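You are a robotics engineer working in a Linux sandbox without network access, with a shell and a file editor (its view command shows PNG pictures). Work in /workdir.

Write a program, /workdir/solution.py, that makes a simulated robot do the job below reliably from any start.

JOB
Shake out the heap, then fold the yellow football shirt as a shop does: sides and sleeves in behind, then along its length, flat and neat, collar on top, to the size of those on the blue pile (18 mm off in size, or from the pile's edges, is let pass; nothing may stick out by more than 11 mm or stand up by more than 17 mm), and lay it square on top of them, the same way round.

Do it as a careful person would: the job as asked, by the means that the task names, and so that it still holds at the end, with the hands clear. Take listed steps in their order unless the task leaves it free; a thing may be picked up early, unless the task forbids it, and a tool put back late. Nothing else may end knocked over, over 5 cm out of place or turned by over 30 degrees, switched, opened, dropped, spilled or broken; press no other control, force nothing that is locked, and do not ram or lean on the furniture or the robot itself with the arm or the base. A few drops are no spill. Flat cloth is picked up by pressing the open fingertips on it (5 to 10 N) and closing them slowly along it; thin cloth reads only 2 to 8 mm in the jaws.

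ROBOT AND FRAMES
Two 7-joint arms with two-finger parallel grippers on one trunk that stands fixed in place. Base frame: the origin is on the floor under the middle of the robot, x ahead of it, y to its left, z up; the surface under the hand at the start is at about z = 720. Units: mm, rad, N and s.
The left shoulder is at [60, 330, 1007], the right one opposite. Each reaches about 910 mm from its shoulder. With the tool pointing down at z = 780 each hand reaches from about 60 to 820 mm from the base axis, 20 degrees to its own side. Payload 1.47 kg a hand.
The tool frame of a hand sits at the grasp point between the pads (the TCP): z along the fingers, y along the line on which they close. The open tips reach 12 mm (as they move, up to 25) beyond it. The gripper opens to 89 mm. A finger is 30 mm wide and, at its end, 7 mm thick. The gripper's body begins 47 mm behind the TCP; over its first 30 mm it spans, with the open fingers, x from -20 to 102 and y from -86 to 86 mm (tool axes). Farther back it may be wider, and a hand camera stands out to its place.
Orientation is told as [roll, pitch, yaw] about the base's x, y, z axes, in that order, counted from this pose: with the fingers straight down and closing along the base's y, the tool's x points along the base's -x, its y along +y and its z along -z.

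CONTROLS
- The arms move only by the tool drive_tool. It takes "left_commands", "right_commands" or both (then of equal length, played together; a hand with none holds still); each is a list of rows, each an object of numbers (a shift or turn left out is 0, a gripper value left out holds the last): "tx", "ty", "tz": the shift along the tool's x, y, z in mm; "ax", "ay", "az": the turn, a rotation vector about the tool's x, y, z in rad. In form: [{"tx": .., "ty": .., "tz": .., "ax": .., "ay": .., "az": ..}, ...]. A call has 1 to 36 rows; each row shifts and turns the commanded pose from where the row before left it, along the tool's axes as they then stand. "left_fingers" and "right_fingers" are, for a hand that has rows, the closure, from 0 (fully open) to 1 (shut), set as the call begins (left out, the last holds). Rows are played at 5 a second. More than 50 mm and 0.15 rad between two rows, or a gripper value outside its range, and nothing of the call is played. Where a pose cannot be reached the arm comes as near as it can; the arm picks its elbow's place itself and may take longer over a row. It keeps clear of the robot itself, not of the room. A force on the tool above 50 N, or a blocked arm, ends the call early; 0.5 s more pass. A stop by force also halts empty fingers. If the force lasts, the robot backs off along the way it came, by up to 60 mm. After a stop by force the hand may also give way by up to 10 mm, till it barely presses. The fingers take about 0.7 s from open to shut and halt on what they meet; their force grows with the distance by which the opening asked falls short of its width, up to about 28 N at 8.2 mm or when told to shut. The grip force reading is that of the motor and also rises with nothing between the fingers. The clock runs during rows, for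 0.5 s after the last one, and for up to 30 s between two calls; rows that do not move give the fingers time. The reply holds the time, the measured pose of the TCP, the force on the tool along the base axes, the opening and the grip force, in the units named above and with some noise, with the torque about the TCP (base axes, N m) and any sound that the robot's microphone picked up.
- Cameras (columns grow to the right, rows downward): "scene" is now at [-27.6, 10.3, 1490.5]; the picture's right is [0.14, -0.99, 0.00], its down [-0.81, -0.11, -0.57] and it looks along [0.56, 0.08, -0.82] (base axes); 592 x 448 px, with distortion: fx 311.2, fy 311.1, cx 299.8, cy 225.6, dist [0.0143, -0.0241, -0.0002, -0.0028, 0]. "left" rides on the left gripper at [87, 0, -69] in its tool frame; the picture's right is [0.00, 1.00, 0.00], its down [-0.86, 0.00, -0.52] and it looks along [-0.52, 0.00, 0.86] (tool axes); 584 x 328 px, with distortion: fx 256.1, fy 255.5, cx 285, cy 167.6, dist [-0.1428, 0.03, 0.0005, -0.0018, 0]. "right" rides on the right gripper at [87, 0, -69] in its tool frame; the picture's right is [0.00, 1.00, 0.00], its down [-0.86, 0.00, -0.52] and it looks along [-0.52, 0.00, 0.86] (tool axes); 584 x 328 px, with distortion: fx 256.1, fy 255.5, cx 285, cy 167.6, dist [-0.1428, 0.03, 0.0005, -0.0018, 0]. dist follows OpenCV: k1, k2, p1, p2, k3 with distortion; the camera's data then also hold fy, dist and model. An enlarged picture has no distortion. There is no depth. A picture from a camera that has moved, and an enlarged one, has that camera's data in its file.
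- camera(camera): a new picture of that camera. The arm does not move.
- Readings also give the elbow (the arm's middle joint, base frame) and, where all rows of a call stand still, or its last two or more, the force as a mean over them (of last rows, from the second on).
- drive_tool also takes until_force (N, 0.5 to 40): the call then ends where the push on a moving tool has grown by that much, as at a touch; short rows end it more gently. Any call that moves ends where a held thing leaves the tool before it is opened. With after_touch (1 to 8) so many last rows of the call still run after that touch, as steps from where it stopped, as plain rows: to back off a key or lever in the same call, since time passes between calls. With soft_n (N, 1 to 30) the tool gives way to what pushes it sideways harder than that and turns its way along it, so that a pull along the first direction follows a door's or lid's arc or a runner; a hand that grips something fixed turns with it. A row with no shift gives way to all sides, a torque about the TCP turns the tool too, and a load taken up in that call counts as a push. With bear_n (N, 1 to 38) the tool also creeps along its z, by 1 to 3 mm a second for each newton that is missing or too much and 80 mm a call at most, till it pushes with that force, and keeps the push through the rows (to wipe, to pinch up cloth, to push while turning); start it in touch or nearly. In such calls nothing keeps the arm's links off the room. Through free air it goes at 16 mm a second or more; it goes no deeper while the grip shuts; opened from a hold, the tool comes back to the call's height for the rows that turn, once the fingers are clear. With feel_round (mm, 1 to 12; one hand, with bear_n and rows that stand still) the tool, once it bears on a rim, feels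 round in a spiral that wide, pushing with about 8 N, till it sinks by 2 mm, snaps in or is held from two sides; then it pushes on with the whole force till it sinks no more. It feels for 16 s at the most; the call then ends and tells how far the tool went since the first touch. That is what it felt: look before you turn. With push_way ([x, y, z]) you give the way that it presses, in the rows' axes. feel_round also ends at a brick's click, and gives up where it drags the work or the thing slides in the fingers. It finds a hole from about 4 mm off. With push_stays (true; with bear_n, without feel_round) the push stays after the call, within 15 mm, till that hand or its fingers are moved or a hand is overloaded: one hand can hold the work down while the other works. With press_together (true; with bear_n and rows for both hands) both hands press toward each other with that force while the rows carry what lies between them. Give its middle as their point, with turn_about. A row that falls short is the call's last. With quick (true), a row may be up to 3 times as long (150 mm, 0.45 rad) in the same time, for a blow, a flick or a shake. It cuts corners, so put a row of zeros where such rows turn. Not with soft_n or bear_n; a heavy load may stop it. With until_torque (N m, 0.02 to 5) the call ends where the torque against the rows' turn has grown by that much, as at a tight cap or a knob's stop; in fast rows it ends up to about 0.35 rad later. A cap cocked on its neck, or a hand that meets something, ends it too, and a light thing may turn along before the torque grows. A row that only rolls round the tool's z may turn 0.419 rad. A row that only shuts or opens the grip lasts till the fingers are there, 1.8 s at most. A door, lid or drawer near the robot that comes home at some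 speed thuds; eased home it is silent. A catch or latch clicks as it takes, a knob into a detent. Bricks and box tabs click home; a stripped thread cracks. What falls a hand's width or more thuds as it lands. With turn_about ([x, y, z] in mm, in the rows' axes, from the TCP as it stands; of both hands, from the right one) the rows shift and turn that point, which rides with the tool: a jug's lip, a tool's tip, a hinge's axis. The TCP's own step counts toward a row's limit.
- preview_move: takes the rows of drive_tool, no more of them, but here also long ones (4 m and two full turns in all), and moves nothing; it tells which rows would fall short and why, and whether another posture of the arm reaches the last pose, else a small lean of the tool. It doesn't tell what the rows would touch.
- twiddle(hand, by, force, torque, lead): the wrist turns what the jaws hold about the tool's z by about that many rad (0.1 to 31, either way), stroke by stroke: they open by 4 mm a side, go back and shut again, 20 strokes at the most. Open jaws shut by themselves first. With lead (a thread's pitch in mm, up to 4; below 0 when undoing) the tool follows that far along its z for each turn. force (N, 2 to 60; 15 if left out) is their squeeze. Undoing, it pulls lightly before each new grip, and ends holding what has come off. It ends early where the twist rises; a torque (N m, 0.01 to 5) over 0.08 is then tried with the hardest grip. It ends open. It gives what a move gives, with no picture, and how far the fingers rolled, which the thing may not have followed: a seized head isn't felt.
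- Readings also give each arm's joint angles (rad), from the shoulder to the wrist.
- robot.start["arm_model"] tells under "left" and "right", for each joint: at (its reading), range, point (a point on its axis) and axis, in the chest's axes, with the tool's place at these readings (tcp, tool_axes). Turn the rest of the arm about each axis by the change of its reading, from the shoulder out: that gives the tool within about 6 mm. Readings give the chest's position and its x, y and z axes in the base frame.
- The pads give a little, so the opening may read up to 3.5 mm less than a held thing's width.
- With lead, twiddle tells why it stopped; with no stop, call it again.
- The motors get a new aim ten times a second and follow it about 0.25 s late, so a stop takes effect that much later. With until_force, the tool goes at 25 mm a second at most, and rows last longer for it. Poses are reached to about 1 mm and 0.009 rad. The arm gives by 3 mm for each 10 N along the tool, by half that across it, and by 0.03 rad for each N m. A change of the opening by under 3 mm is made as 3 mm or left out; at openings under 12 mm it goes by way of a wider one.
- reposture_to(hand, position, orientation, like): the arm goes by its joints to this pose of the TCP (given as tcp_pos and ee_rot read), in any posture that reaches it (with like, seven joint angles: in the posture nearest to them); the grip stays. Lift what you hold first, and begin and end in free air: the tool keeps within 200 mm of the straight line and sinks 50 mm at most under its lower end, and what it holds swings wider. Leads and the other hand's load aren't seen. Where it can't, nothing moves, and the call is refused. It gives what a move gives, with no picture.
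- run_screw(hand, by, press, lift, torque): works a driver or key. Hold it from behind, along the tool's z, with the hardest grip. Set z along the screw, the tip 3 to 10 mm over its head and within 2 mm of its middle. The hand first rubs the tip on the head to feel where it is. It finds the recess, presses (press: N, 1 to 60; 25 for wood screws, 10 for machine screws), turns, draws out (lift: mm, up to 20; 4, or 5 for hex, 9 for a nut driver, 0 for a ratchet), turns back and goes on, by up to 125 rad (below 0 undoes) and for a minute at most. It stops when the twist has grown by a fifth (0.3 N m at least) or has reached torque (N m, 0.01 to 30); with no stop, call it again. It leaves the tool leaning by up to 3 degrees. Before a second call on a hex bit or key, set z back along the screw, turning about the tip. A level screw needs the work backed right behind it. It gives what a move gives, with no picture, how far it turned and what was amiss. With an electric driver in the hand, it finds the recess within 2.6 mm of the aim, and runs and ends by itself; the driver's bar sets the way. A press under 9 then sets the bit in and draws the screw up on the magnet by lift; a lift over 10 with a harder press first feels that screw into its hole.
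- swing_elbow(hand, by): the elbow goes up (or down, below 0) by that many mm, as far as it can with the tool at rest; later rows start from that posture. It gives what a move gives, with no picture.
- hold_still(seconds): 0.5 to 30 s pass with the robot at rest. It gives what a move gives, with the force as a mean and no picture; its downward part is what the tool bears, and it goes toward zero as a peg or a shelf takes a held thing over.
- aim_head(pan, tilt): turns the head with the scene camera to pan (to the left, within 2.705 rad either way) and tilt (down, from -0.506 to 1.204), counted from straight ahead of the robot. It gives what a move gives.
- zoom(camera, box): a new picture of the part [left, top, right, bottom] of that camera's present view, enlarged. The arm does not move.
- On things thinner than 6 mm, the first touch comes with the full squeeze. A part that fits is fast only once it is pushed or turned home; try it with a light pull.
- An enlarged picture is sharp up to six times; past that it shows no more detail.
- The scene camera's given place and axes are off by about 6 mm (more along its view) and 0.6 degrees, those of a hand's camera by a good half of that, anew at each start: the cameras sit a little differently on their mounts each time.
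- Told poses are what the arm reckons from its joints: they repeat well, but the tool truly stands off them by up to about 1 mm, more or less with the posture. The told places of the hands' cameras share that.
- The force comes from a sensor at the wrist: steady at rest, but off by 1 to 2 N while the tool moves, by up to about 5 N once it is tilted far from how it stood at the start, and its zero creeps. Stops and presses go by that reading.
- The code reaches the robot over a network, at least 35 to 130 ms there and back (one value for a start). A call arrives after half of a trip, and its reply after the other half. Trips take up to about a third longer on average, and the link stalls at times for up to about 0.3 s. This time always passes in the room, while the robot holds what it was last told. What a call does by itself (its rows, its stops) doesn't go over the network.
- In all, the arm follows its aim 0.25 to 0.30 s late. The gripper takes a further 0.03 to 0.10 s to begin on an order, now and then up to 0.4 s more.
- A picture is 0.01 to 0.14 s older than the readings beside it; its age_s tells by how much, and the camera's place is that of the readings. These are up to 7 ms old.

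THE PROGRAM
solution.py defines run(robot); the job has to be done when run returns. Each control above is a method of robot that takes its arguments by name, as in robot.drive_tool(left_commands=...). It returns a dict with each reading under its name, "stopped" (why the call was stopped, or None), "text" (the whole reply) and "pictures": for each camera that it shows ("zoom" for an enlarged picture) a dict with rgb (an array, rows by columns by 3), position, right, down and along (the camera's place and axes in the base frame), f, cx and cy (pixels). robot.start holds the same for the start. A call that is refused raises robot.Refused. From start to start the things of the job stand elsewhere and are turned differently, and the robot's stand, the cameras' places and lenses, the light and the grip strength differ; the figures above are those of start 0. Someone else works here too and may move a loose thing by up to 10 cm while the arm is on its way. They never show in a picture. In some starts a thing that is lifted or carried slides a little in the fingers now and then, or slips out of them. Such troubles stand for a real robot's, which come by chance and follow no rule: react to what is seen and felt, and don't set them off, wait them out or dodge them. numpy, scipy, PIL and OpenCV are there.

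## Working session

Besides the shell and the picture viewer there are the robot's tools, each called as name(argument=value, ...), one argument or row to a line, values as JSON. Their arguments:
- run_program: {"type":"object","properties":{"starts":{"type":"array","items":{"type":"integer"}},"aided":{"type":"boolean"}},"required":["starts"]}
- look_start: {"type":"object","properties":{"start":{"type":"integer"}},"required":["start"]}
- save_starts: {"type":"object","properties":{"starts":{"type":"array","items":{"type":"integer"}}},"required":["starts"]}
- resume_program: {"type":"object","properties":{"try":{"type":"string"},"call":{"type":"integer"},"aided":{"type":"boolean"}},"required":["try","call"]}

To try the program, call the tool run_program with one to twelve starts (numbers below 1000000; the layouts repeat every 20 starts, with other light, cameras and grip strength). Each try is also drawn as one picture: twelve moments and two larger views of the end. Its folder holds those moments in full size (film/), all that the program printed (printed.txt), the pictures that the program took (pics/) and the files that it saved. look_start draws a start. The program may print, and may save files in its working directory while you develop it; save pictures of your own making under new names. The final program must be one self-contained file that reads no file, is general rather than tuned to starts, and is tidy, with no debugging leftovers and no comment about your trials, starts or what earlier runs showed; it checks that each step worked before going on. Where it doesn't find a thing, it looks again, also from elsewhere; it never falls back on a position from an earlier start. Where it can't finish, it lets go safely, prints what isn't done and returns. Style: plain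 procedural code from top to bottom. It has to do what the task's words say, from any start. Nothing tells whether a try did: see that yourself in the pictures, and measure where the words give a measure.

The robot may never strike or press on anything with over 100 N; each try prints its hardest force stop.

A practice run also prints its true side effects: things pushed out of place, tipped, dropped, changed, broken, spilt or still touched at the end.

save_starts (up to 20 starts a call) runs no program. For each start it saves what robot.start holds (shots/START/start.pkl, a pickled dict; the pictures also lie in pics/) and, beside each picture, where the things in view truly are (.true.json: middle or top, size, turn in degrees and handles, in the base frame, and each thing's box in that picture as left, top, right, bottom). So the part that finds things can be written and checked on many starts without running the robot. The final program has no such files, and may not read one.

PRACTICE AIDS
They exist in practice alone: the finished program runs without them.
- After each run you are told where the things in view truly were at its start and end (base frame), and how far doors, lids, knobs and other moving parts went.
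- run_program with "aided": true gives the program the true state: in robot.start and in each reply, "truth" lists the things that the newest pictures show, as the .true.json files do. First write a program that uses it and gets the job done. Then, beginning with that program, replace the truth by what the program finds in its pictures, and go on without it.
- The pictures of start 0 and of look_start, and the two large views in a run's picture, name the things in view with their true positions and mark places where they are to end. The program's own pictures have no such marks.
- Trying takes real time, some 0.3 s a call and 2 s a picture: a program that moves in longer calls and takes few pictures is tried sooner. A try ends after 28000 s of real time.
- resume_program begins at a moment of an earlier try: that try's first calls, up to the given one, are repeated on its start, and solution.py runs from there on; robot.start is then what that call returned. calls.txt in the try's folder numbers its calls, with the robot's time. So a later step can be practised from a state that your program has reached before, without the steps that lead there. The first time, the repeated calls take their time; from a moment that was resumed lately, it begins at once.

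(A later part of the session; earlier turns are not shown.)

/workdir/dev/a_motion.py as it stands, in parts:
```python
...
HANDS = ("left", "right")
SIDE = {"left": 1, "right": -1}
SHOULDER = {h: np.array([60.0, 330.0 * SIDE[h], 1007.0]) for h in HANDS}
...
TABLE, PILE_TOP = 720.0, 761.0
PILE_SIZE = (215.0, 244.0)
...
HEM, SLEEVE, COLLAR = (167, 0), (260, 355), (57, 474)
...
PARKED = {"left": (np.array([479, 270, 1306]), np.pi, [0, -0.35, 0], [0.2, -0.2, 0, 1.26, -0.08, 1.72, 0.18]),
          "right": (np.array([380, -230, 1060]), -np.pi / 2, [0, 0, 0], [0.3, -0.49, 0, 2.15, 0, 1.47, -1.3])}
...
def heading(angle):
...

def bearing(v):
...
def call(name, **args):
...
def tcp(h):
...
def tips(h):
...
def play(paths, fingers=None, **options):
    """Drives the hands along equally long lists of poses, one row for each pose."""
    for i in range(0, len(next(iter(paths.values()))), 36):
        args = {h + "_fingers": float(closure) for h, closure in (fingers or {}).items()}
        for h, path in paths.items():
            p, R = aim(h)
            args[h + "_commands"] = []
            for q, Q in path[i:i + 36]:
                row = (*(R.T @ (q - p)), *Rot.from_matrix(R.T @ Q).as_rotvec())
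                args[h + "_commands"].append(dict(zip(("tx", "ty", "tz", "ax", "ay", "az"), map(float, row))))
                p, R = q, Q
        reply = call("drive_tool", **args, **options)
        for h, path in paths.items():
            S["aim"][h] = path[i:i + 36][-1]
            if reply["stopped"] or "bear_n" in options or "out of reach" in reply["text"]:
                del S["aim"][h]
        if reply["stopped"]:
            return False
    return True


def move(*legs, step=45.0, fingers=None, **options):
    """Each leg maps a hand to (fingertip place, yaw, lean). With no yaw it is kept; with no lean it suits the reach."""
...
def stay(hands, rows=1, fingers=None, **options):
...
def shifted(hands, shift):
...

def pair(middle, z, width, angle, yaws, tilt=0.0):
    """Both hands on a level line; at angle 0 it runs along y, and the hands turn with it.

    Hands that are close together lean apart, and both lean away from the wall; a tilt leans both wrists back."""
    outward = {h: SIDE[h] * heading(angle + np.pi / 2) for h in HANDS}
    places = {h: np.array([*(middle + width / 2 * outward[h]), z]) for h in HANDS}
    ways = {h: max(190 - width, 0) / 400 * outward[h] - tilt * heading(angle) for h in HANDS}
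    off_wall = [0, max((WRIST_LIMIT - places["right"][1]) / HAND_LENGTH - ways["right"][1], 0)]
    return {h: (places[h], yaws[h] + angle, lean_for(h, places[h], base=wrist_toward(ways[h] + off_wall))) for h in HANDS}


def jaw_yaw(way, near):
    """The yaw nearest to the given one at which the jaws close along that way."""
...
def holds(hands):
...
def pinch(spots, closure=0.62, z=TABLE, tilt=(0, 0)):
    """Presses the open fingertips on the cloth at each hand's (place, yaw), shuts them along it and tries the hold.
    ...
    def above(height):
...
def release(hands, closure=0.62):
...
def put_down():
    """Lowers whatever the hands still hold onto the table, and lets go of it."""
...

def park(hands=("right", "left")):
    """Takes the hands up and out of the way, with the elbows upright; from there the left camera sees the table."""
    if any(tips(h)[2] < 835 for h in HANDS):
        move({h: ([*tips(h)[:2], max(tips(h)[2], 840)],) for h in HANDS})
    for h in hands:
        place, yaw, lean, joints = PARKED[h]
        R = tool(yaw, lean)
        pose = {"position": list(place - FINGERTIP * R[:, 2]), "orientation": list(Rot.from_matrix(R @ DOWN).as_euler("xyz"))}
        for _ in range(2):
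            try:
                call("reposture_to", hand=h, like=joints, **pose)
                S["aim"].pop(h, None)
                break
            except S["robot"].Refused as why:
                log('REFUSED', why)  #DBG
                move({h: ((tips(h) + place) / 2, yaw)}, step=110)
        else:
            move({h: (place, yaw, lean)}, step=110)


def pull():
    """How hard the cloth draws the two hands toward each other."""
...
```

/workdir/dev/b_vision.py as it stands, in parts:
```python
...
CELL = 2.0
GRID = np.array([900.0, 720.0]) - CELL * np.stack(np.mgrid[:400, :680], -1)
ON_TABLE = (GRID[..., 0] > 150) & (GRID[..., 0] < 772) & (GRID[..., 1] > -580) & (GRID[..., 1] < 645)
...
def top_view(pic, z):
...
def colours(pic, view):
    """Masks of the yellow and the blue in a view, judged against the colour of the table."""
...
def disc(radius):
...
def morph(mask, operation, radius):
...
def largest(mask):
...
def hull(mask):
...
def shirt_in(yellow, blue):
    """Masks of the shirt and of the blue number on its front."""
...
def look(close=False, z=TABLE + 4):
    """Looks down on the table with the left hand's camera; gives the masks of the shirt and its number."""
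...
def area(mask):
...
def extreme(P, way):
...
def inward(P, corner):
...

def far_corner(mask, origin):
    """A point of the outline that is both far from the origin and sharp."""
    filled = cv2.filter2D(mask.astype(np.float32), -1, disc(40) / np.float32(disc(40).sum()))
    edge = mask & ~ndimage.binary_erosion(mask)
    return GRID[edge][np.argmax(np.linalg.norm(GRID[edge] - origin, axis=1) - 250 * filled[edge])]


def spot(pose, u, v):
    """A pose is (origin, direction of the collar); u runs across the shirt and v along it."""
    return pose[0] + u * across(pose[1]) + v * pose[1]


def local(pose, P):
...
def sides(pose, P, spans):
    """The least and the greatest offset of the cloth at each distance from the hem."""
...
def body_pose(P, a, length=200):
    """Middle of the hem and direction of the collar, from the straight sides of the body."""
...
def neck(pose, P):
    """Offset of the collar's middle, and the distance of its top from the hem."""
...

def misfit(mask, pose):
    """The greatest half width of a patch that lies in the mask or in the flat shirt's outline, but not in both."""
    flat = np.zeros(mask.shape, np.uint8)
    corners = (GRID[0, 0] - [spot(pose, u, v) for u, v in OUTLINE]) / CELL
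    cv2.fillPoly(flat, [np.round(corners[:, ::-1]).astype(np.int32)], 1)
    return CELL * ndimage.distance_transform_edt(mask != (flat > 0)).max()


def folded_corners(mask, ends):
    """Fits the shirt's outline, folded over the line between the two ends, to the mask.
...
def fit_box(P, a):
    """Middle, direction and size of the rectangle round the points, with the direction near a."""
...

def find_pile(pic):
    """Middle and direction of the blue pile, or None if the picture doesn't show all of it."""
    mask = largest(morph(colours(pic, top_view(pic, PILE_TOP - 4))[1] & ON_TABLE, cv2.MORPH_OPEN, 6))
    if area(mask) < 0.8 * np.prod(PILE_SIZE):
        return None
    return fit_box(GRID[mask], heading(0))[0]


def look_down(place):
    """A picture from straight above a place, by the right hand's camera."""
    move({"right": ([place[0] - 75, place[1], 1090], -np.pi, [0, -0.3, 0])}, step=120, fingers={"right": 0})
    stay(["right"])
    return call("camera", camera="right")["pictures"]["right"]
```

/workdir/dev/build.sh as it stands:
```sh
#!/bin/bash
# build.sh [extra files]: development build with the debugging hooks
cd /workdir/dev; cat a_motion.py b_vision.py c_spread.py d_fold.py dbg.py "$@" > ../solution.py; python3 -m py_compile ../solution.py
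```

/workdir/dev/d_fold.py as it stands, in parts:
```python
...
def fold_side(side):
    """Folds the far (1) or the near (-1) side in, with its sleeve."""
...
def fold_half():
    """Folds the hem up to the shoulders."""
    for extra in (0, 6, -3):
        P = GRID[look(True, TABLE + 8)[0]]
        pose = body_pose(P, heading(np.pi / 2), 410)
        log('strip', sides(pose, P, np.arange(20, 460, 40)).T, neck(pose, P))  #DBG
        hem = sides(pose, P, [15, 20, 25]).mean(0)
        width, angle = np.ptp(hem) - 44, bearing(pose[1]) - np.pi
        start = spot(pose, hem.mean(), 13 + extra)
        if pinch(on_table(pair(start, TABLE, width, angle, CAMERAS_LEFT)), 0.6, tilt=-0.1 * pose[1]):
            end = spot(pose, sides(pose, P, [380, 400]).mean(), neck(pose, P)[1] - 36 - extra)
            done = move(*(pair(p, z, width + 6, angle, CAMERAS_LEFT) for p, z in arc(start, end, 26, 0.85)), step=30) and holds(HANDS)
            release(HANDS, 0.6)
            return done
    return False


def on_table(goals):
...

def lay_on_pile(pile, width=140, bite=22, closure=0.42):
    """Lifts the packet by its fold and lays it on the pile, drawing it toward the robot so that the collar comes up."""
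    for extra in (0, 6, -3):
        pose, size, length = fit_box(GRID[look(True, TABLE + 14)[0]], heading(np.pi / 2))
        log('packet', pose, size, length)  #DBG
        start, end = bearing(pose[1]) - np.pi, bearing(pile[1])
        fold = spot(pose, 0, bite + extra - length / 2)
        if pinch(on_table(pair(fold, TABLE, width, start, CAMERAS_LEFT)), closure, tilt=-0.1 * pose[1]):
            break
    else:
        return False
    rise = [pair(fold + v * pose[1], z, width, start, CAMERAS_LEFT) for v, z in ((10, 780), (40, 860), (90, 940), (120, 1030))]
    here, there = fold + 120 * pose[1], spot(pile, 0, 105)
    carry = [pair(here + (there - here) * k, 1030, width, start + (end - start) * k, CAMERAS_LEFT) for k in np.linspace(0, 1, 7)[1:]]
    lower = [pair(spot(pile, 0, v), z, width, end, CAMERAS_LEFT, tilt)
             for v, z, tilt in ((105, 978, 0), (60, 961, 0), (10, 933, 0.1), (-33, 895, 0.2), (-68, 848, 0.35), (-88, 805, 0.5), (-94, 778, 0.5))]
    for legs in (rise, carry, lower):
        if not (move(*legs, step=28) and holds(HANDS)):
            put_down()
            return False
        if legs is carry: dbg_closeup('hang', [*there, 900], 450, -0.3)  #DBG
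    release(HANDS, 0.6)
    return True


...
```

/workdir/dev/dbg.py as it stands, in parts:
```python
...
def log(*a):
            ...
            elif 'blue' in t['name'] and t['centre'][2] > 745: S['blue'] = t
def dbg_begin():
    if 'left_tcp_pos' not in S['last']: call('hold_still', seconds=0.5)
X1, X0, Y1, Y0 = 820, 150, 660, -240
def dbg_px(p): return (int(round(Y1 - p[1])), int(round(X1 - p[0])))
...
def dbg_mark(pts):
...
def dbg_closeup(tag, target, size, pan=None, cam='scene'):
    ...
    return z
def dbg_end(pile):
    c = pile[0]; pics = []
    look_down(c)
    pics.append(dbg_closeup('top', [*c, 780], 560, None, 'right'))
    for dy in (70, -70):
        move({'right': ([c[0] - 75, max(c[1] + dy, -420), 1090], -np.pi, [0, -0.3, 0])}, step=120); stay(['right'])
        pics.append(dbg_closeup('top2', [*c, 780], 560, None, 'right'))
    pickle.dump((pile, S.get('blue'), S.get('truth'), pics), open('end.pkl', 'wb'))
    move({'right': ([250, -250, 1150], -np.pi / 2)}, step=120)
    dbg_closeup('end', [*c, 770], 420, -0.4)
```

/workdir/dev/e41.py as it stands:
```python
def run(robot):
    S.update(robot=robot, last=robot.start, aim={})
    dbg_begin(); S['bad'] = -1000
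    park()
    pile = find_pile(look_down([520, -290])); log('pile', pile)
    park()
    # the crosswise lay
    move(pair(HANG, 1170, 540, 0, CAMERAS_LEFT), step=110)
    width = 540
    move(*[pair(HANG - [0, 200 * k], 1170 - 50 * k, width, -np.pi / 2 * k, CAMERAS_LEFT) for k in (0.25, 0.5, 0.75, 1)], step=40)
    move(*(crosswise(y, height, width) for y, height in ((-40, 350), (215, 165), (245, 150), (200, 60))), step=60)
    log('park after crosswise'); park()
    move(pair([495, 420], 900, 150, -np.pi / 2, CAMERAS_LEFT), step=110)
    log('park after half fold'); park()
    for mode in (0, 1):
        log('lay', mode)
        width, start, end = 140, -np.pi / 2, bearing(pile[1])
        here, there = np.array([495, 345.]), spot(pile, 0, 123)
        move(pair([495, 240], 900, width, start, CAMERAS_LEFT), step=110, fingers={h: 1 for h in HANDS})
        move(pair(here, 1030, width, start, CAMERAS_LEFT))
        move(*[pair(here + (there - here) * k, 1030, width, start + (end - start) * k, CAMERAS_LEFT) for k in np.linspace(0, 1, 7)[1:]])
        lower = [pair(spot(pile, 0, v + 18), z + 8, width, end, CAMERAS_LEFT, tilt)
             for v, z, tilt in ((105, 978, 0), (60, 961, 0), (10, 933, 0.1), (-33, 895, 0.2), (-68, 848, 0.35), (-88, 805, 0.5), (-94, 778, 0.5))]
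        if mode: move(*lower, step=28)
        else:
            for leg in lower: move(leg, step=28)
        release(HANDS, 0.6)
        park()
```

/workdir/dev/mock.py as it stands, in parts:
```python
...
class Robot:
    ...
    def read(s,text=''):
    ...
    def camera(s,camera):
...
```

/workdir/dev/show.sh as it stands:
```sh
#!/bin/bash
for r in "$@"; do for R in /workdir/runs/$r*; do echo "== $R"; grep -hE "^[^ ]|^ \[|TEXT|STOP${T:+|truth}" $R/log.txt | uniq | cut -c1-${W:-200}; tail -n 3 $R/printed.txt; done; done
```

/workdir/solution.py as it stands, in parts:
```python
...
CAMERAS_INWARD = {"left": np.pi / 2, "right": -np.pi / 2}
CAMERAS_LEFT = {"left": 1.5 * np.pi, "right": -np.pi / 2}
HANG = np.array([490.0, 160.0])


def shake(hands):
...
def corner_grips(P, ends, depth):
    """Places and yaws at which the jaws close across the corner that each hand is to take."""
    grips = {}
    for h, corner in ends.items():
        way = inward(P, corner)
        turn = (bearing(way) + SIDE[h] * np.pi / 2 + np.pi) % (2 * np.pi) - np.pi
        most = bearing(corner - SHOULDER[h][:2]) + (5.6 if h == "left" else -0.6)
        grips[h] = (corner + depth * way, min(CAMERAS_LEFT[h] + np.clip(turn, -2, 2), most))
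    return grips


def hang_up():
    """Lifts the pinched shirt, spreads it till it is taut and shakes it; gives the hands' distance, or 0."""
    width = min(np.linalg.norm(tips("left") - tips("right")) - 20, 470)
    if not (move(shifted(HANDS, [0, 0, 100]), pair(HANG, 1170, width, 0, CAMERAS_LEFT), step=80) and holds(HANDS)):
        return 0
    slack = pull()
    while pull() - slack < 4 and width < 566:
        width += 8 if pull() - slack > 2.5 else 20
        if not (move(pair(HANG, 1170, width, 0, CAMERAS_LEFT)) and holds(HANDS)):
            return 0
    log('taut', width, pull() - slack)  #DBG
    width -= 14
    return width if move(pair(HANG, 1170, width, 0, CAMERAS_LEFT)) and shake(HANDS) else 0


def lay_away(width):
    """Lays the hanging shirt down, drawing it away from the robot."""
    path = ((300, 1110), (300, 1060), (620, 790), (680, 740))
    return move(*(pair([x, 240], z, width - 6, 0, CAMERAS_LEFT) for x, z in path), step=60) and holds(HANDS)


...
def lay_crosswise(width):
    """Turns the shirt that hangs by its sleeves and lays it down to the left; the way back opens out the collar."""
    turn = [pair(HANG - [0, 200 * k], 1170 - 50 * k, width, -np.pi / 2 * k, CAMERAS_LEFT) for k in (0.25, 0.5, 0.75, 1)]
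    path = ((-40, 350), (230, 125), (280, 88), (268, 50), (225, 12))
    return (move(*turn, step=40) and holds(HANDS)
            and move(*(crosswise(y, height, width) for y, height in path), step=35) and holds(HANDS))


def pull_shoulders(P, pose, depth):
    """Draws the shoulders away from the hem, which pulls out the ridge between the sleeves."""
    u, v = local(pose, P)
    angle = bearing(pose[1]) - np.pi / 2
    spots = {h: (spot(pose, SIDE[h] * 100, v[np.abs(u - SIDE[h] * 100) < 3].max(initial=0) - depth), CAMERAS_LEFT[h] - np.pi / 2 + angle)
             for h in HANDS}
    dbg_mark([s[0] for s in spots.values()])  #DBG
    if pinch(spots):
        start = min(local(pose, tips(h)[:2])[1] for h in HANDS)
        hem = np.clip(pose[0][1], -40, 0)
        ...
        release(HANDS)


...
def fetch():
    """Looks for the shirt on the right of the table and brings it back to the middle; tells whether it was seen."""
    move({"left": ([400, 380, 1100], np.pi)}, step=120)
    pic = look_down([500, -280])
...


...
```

```bash
cd /workdir/dev; python3 - <<'E'
s=open('a_motion.py').read()
# a row that falls short ends the call, so it counts as a failure
s=s.replace('''        for h, path in paths.items():
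            S["aim"][h] = path[i:i + 36][-1]
            if reply["stopped"] or "bear_n" in options or "out of reach" in reply["text"]:
                del S["aim"][h]
        if reply["stopped"]:
            return False
    return True
''','''        arrived = not reply["stopped"]
        for h, path in paths.items():
            S["aim"][h] = path[i:i + 36][-1]
            arrived = arrived and ("bear_n" in options or np.linalg.norm(tcp(h) - S["aim"][h][0]) < 35)
            if reply["stopped"] or "bear_n" in options or "out of reach" in reply["text"]:
                del S["aim"][h]
        if not arrived:
            return False
    return True
''')
s=s.replace('def park(hands=("right", "left")):','def park():').replace('''    for h in hands:
        place, yaw, lean, joints = PARKED[h]''','''    for h in sorted(HANDS, key=lambda h: SIDE[h] * tips(h)[1]):
        place, yaw, lean, joints = PARKED[h]''')
s=s.replace('''def pair(middle, z, width, angle, yaws, tilt=0.0):
    """Both hands on a level line; at angle 0 it runs along y, and the hands turn with it.

    Hands that are close together lean apart, and both lean away from the wall; a tilt leans both wrists back."""''','''def pair(middle, z, width, angle, yaws=CAMERAS_LEFT, tilt=0.0):
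    """Both hands on a level line; at angle 0 it runs along y, and the hands turn with it.

    Hands that are close together lean apart, and both lean away from the wall."""''')
s=s.replace('''S = {}
''','''CAMERAS_LEFT = {"left": 1.5 * np.pi, "right": -np.pi / 2}
CAMERAS_INWARD = {"left": np.pi / 2, "right": -np.pi / 2}
S = {}
''')
open('a_motion.py','w').write(s)

s=open('b_vision.py').read()
old=s[s.index('def far_corner'):s.index('def spot')]
s=s.replace(old,'''def bluntness(mask):
    """On the outline, the share of the neighbourhood that is cloth; it is small at a sharp corner."""
    filled = cv2.filter2D(mask.astype(np.float32), -1, disc(40) / np.float32(disc(40).sum()))
    return np.where(mask & ~ndimage.binary_erosion(mask), filled, np.inf)


def far_corner(mask, origin):
    """A point of the outline that is both far from the origin and sharp."""
    return GRID.reshape(-1, 2)[np.argmax(np.linalg.norm(GRID - origin, axis=2) - 250 * bluntness(mask))]


def sharp_corners(mask):
    blunt = bluntness(mask)
    return list(GRID[(blunt == ndimage.minimum_filter(blunt, 41)) & (blunt < 0.38)])


''')
old=s[s.index('def find_pile'):]
s=s.replace(old,'''def look_down(place):
    """A picture from straight above a place, by the right hand's camera."""
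    move({"right": ([place[0] - 25, max(place[1], -410), 1080], -np.pi, [0, -0.42, 0])}, step=120, fingers={"right": 0})
    stay(["right"], 2)
    return call("camera", camera="right")["pictures"]["right"]


def find_pile():
    """Middle and direction of the blue pile, as seen from straight above it, or None."""
    for place in ([520, -290], [620, -400], [400, -200]):
        for _ in range(3):
            pic = look_down(place)
            mask = largest(morph(colours(pic, top_view(pic, PILE_TOP - 4))[1] & ON_TABLE, cv2.MORPH_OPEN, 6))
            if area(mask) < 8000:
                break
            pile, *size = fit_box(GRID[mask], heading(0))
            log('pile', pile, size)  #DBG
            if np.abs(np.subtract(size, PILE_SIZE)).max() < 30 and np.linalg.norm(pile[0] - place) < 60:
                return pile
            place = pile[0]
    return None


''')
s=s.replace('''def misfit(''','''def top_edge(pose, P, offset):
    u, v = local(pose, P)
    return v[np.abs(u - offset) < 3].max(initial=0)


def misfit(''')
open('b_vision.py','w').write(s)
E
cat > c_spread.py <<'E'
# ---------------------------------------------------------------- shaking out

HANG = np.array([485.0, 160.0])


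def shake(hands):
    up, down = shifted(hands, [0, 0, 0]), shifted(hands, [0, 0, -95])
    return move(down, down, up, up, down, down, up, step=100) and holds(hands)


def draw_out(P, corner, depth):
    """Lifts the shirt by one corner, shakes it and lays it out to the left."""
    way = inward(P, corner)
    dbg_mark([corner])  #DBG
    if not pinch({"left": (corner + depth * way, jaw_yaw(way, 2.7))}):
        return False
    done = move(shifted(["left"], [0, 0, 140]), {"left": ([450, 110, 1230], np.pi)}, {"left": ([450, 90, 1390],)}, step=110)
    done = done and holds(["left"]) and shake(["left"])
    done = move({"left": ([450, 90, 1310],)}, {"left": ([450, 560, 765],)}, step=65) and done and holds(["left"])
    release(["left"], 0.45)
    return done


def by_side(a, b):
    return dict(zip(HANDS, sorted((a, b), key=lambda p: -p[1])))


def within_reach(ends):
    apart = ends["left"] - ends["right"]
    return (np.linalg.norm(apart) > 260 and apart[1] > 60
            and all(np.linalg.norm(p - SHOULDER[h][:2]) < 760 for h, p in ends.items()))


def corner_grips(P, ends, depth):
    """Places and yaws at which the jaws close across the corner that each hand is to take."""
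    grips = {}
    for h, corner in ends.items():
        way = inward(P, corner)
        turn = (bearing(way) + SIDE[h] * np.pi / 2 + np.pi) % (2 * np.pi) - np.pi
        most = bearing(corner - SHOULDER[h][:2]) + (5.6 if h == "left" else -0.6)
        grips[h] = (corner + depth * way, min(CAMERAS_LEFT[h] + np.clip(turn, -2, 2), most))
    return grips


def hang_up():
    """Lifts the pinched shirt, spreads it till it is taut and shakes it; gives the hands' distance, or 0."""
    width = min(np.linalg.norm(tips("left") - tips("right")) - 20, 470)
    if not (move(shifted(HANDS, [0, 0, 100]), pair(HANG, 1170, width, 0), step=80) and holds(HANDS)):
        return 0
    slack = pull()
    while pull() - slack < 4 and width < 564:
        width = min(width + (8 if pull() - slack > 2.5 else 20), 564)
        if not (move(pair(HANG, 1170, width, 0)) and holds(HANDS)):
            return 0
    log('taut', width, pull() - slack)  #DBG
    width -= 14
    return width if move(pair(HANG, 1170, width, 0)) and shake(HANDS) else 0


def lay_away(width):
    """Lays the hanging shirt down, drawing it away from the robot."""
    path = ((300, 1110), (300, 1060), (620, 790), (680, 740))
    return move(*(pair([x, 240], z, width - 6, 0) for x, z in path), step=60) and holds(HANDS)


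def crosswise(y, height, width):
    return pair([HANG[0], y], TABLE + height, width, -np.pi / 2)


def lay_crosswise(width):
    """Turns the shirt that hangs by its sleeves and lays it down to the left; the way back opens out the collar."""
    turn = [pair(HANG - [0, 200 * k], 1170 - 50 * k, width, -np.pi / 2 * k) for k in (0.25, 0.5, 0.75, 1)]
    path = ((-40, 350), (210, 170), (245, 150), (228, 115), (215, 70), (212, 12))
    if S['variant']: path = ((-40, 350), (210, 170), (245, 150), (222, 112), (200, 65), (192, 12))  #DBG
    return (move(*turn, step=40) and holds(HANDS)
            and move(*(crosswise(y, height, width) for y, height in path), step=35) and holds(HANDS))


def pull_shoulders(P, pose, depth):
    """Draws the shoulders away from the hem, which pulls out the ridge between the sleeves."""
    angle = bearing(pose[1]) - np.pi
    spots = {h: (spot(pose, SIDE[h] * 100, top_edge(pose, P, SIDE[h] * 100) - depth), CAMERAS_LEFT[h] + angle) for h in HANDS}
    dbg_mark([s[0] for s in spots.values()])  #DBG
    if pinch(spots):
        start = min(local(pose, tips(h)[:2])[1] for h in HANDS)
        hem = np.clip(pose[0][1], -40, -10)
        path = ((max(385, start + 10), 45), (max(420, start + 15), 25), (max(436, start + 20), 8))
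        move(*(crosswise(hem + v, height, 200) for v, height in path), step=18)
        release(HANDS)


def next_corners(mask):
    """In a shirt that was laid away from the robot: both sleeve tips if they are sure, and single corners, best first."""
    P = GRID[mask]
    far_edge = P[P[:, 0] > min(620, P[:, 0].max() - 60)]
    ends = {h: extreme(far_edge, [0.4, SIDE[h]]) for h in HANDS}
    held, free = folded_corners(mask, ends)
    log('held', list(held), 'free', list(free))  #DBG
    held_tips, free_tips = ([p for (name, _), p in found.items() if name == "sleeve"] for found in (held, free))
    sure = len(held) == len(held_tips + free_tips) == 2 and len(held_tips) and ends["left"][1] - ends["right"][1] > 500
    middle = (ends["left"] + ends["right"]) / 2
    others = [p for p in sharp_corners(mask) if min(np.linalg.norm(p - end) for end in ends.values()) > 80]
    corners = (sorted(free_tips, key=lambda p: p[0]) + sorted(held_tips, key=lambda p: -abs(p[1] - P[:, 1].mean()))[:1]
               + sorted(others, key=lambda p: abs(p[1] - middle[1])) + [ends["right"]])
    return by_side(*held_tips, *free_tips) if sure else None, corners


def fetch():
    """Looks for the shirt on the right of the table and brings it back to the middle; tells whether it was seen."""
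    for view in ([500, -280], [600, -400]):
        pic = look_down(view)
        yellow, blue = colours(pic, top_view(pic, PILE_TOP))
        mask = shirt_in(yellow & ON_TABLE, blue)[0]
        if area(mask) > 5000:
            break
    else:
        return False
    place = GRID[np.unravel_index(np.argmax(ndimage.distance_transform_edt(mask)), mask.shape)]
    move({"right": ([*place, 860], -np.pi)}, step=110, fingers={"right": 0.4})
    move({"right": ([*place, TABLE],)}, until_force=3)
    if pinch({"right": (place, -np.pi)}, 0.4, tips("right")[2]):
        move({"right": ([*place, 1250],)}, {"right": ([450, 100, 1250],)}, {"right": ([450, 130, 800],)}, step=70)
        release(["right"], 0.4)
    return True


def shake_out():
    """Turns the heap into a flat shirt, front down and collar to the left; tells whether that came off.

    Hanging by its lowest point twice brings far corners to the ends. Hanging by these shows the sleeve tips,
    and hanging by the sleeve tips lets the shirt be laid out."""
    state, rounds, misses, pulls = "heap", 0, 0, 0
    state = S.pop('state', state)  #DBG
    for _ in range(60):
        mask, number = look(state == "crosswise")
        if area(mask) < 5000 or GRID[mask][:, 1].mean() < -110:
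            if not fetch():
                return False
            state = "heap"
            continue
        P, depth, ends = GRID[mask], (13, 20, 9)[misses % 3], None
        log('state', state, 'area', area(mask), 'number', area(number))  #DBG
        corner = far_corner(mask, P[len(P) * misses // 7 % len(P)] if misses > 1 else P.mean(0))
        if state in ("lifted", "drawn") and misses < 2:
            corner = far_corner(mask, extreme(P, [0, 1]))
            ends = by_side(far_corner(mask, corner), corner) if state == "drawn" else None
        elif state == "away" and misses < 3:
            ends, corners = next_corners(mask)
            corner = corners[(0, 0, 1, 0, 2)[rounds % 5] % len(corners)]
        elif state == "crosswise" and misses < 3:
            pose = body_pose(P, heading(np.pi / 2))
            body, top = np.ptp(sides(pose, P, range(40, 161, 20)), axis=1), neck(pose, P)[1]
            sleeves = [np.sum(side * local(pose, P)[0] > 178) * CELL ** 2 for side in (1, -1)]
            log('crosswise', S['variant'], pose, body, neck(pose, P), 'misfit', misfit(mask, pose), sleeves)  #DBG
            face_down = area(number) < 300
            if face_down and pose[1][1] > 0.96 and np.abs(body - 2 * HEM[0]).max() < 35:
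                if misfit(mask, pose) < 16 and min(sleeves) > 4500:
                    return True
                if pulls < 3 and min(top_edge(pose, P, u) for u in (150, -150)) + 22 < top < 410:
                    pull_shoulders(P, pose, (15, 20, 12)[pulls])
                    pulls += 1
                    continue
            far = 1 if face_down else -1
            ends = {"left": extreme(P, [far, 0.2]), "right": extreme(P, [-far, -1.5])}
            corner = ends["left"]
        if ends is None or not within_reach(ends):
            if draw_out(P, corner, depth):
                state, rounds, misses = "lifted" if state == "heap" else "drawn", rounds + (state == "away"), 0
            else:
                state, misses = "heap", misses + 1
            continue
        dbg_mark(ends.values())  #DBG
        if not pinch(corner_grips(P, ends, depth)):
            misses += 1
            continue
        width, misses, pulls = hang_up(), 0, 0
        by_sleeves = state == "away" and width > 505
        if width and (lay_crosswise(width) if by_sleeves else lay_away(width)):
            state, rounds = "crosswise" if by_sleeves else "away", rounds + (state == "away" and not by_sleeves)
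            release(HANDS)
        else:
            state = "heap"
            put_down()
    return False


E
python3 - <<'E'
s=open('/workdir/dev/d_fold.py').read()
s=s.replace(', CAMERAS_LEFT)',')')
s=s[:s.index('def lay_on_pile')]+'''def lay_on_pile(pile, fussy):
    """Lifts the packet by its fold and lays it on the pile, drawing it toward the robot so that the collar comes up."""
    width = 140
    for extra in (0, 6, -3):
        pose, *size = fit_box(GRID[look(True, TABLE + 14)[0]], heading(np.pi / 2))
        log('packet', pose, size)  #DBG
        if np.abs(np.subtract(size, PILE_SIZE)).max() > (20 if fussy else 60):
            return False
        start, end = bearing(pose[1]) - np.pi, bearing(pile[1])
        fold = spot(pose, 0, S.get('bite', 22) + extra - size[1] / 2)
        if pinch(on_table(pair(fold, TABLE, width, start)), S.get('closure', 0.42), tilt=-0.1 * pose[1]):
            break
    else:
        return False
    rise = [pair(fold + v * pose[1], z, width, start) for v, z in ((10, 780), (40, 860), (90, 940), (120, 1030))]
    here, there = fold + 120 * pose[1], spot(pile, 0, 118)
    carry = [pair(here + (there - here) * k ** 2, 1030, width, start + (end - start) * k) for k in np.linspace(0, 1, 7)[1:]]
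    lower = [pair(spot(pile, 0, v), z, width, end)
             for v, z in ((118, 978), (73, 961), (23, 933), (-20, 895), (-55, 848), (-76, 805), (-84, 778))]
    for legs in (rise, carry, lower):
        if not (move(*legs, step=28) and holds(HANDS)):
            put_down()
            return False
        if legs is not rise: dbg_closeup('hang' if legs is carry else 'laid', [*there, 850], 450, -0.3)  #DBG
    release(HANDS, 0.6)
    return True


def faults_on_pile(pile):
    """What is amiss with the shirt on the pile, as seen from above."""
    park()
    pic = look_down(pile[0])
    yellow, blue = colours(pic, top_view(pic, PILE_TOP + 14))
    mask = largest(morph(yellow & ON_TABLE, cv2.MORPH_OPEN, 2))
    if area(mask) < 0.5 * np.prod(PILE_SIZE):
        return ["the shirt doesn't lie on the pile"]
    u, v = local(pile, GRID[mask])
    beyond = np.array([u.max(), -u.min(), v.max(), -v.min()]) - np.repeat(PILE_SIZE, 2) / 2
    bulge = np.abs(sides(pile, GRID[mask], range(-90, 70, 10)))
    strays = np.abs(local(pile, GRID[morph(blue & ON_TABLE, cv2.MORPH_OPEN, 4)])).T - np.divide(PILE_SIZE, 2)
    log('on pile', beyond, 'bulge', bulge.max(0) - np.median(bulge, 0), 'strays', strays.max(initial=-99))  #DBG
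    checks = {"its edges aren't those of the pile": np.abs(beyond).max() > 17 or strays.max(initial=0) > 25,
              "it isn't of the pile's size": np.abs(beyond[::2] + beyond[1::2]).max() > 18,
              "a part of it sticks out": (bulge.max(0) - np.median(bulge, 0)).max() > 12,
              "its collar isn't on top": area(blue & morph(hull(mask), cv2.MORPH_ERODE, 35)) > 200}
    return [fault for fault, found in checks.items() if found]


def run(robot):
    S.update(robot=robot, last=robot.start, aim={})
    dbg_begin()  #DBG
    for attempt in range(4):
        try:
            faults = ["the shirt isn't shaken out, folded or laid on the pile"]
            if not shake_out():
                break
            faults = ["the shirt isn't folded or laid on the pile"]
            if not (fold_side(1) and fold_side(-1) and fold_half()):
                continue
            park()
            pile = find_pile()
            if pile is None:
                faults = ["the blue pile wasn't found, so the folded shirt lies on the table"]
                break
            faults = ["the shirt isn't laid on the pile"]
            if lay_on_pile(pile, attempt < 3):
                faults = faults_on_pile(pile)
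                log('faults', faults); dbg_end(pile)  #DBG
                if S.get('once'): break  #DBG
                if not faults:
                    break
        except robot.Refused as why:
            print("A move was refused:", why)
            put_down()
    park()
    print("Not done: " + "; ".join(faults) if faults else "The shirt lies folded on the pile.")
'''
open('/workdir/dev/d_fold.py','w').write(s)
s=open('/workdir/dev/dbg.py').read()
s=s.replace("def dbg_begin():\n","def dbg_begin():\n    S['variant'] = int(abs(S['last'].get('left_tcp_pos', [0])[0])) % 2\n")
old=s[s.index('def dbg_end'):]
s=s.replace(old,'''def dbg_end(pile):
    c = pile[0]; pics = []
    pics.append(dbg_closeup('top', [*c, 780], 560, None, 'right'))
    for d in ((0, 70), (50, -50)):
        look_down(c + d)
        pics.append(dbg_closeup('top2', [*c, 780], 560, None, 'right'))
    pickle.dump((pile, S.get('blue'), S.get('truth'), pics), open('end%s.pkl' % S.get('tag', ''), 'wb'))
''')
open('/workdir/dev/dbg.py','w').write(s)
E
cat > e42.py <<'E'
def run(robot):
    S.update(robot=robot, last=robot.start, aim={})
    dbg_begin()
    park(); pile = find_pile()
    lay_on_pile(pile, True)
    log(faults_on_pile(pile)); dbg_end(pile)
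    park(); dbg_closeup('end', [*pile[0], 770], 420, -0.4)
    log('fetch', fetch())
    look()
E
./build.sh e42.py; sed -n '125,131p' ../runs/038_start0/calls.txt | cut -c1-150
```

```text
125 242.7 s drive_tool
126 244.8 s drive_tool
127 246.9 s drive_tool
128 247.8 s drive_tool
129 247.9 s zoom
130 251.0 s drive_tool
131 252.2 s drive_tool
```

resume_program(
  try="038_start0",
  call=128,
  aided=true,
)

```text
start 0: the program ran to its end; ended at 345 s after 67 calls; force stops 0; side effects: none; picture: runs/042_start0/film.png
truly, at the start (base frame, mm): yellow football shirt middle [451.0, 50.0, 755.0], its own corners (two of the hem, then the upper outer ends) [[532.0, 45.0, 722.0], [456.0, 27.0, 721.0], [434.0, 148.0, 721.0], [512.0, -23.0, 723.0]], the middle of its top edge [360.0, 103.0, 721.0], 17% lying open; folded blue shirt middle [477.0, -218.0, 751.0], turned -115.0 degrees; folded blue shirt middle [471.0, -220.0, 730.0], turned -118.0 degrees
truly, at the end (base frame, mm): yellow football shirt middle [432.0, 120.0, 756.0], its own corners (two of the hem, then the upper outer ends) [[407.0, 187.0, 721.0], [379.0, 66.0, 722.0], [448.0, 50.0, 725.0], [466.0, 126.0, 723.0]], the middle of its top edge [530.0, 113.0, 732.0], 16% lying open; folded blue shirt middle [477.0, -218.0, 751.0], turned -115.0 degrees; folded blue shirt middle [471.0, -220.0, 730.0], turned -118.0 degrees
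```

```bash
cd /workdir/dev; T=1 W=220 ./show.sh 042; python3 judge.py 042; cp /tmp/s.png /tmp/j.png; python3 sheet.py 3 560 420 ../runs/042_start0/c_laid.png ../runs/042_start0/c_end.png /tmp/j.png
```

```text
== /workdir/runs/042_start0
        truth [[512.0, 471.0, 724.0], [436.0, 462.0, 727.0], [499.0, 357.0, 732.0], [454.0, 365.0, 731.0]] neck [488.0, 468.0, 722.0] open 0.28 top 758.0
pile (([ 478.27, -216.64]), ([ 0.9 , -0.44])) [(211.837), (231.698)]
        truth [[512.0, 471.0, 724.0], [436.0, 462.0, 727.0], [499.0, 357.0, 732.0], [454.0, 365.0, 731.0]] neck [488.0, 468.0, 722.0] open 0.28 top 758.0
pile (([ 477.97, -215.07]), ([ 0.9 , -0.44])) [(210.789), (231.787)]
        truth [[512.0, 471.0, 724.0], [436.0, 462.0, 727.0], [499.0, 357.0, 732.0], [454.0, 365.0, 731.0]] neck [488.0, 468.0, 722.0] open 0.28 top 758.0
look 1 call 12 t 260.2
packet (([479.44, 356.38]), ([-0.05,  1.  ])) [(217.059), (240.554)]
shut [8.0, 7.6] [([554.23, 262.74, 727.34]), ([415.75, 258.15, 728.05])] [([0.09, 0.13, 0.  ]), ([ 0.11, -0.14,  0.  ])]
        truth [[583.0, -230.0, 826.0], [553.0, -311.0, 836.0], [592.0, -252.0, 908.0], [584.0, -293.0, 919.0]] neck [621.0, -269.0, 810.0] open 0.08 top 1056.0
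        truth [[584.0, -230.0, 826.0], [553.0, -310.0, 836.0], [592.0, -252.0, 908.0], [584.0, -293.0, 919.0]] neck [622.0, -269.0, 811.0] open 0.08 top 1056.0
        truth [[551.0, -207.0, 766.0], [501.0, -295.0, 766.0], [482.0, -207.0, 775.0], [468.0, -245.0, 783.0]] neck [592.0, -260.0, 762.0] open 0.29 top 805.0
        truth [[551.0, -207.0, 766.0], [502.0, -295.0, 765.0], [483.0, -207.0, 775.0], [469.0, -245.0, 783.0]] neck [592.0, -260.0, 762.0] open 0.3 top 810.0
on pile [ 1.92  9.69 10.41 -1.36] bulge [0.73 3.65] strays -99.0
[]
        truth [[551.0, -207.0, 766.0], [502.0, -295.0, 765.0], [483.0, -207.0, 775.0], [469.0, -245.0, 783.0]] neck [592.0, -260.0, 762.0] open 0.3 top 810.0
  #55 t=321.2 r=426 drive_tool {'right_commands': 4, 'until_force': 3} STOP stopped in row 3 (right hand): the force on the tool changed by as much as was asked; the commanded pose now lies on the row's line, as far alon
shut [4.3] [([ 489.15, -214.4 ,  769.1 ])] [([0., 0., 0.])]
fetch True
        truth [[407.0, 187.0, 721.0], [379.0, 66.0, 722.0], [448.0, 50.0, 725.0], [466.0, 126.0, 723.0]] neck [530.0, 113.0, 732.0] open 0.16 top 832.0
look 2 call 67 t 344.4
042_start0  223 x 261  turn 0.7 | L +6 R +0 near +1 far +15 | out L 1 R 4 n 9  z med 790 top 811 true 810 | pile est off u -3 v -0 -0.9
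```

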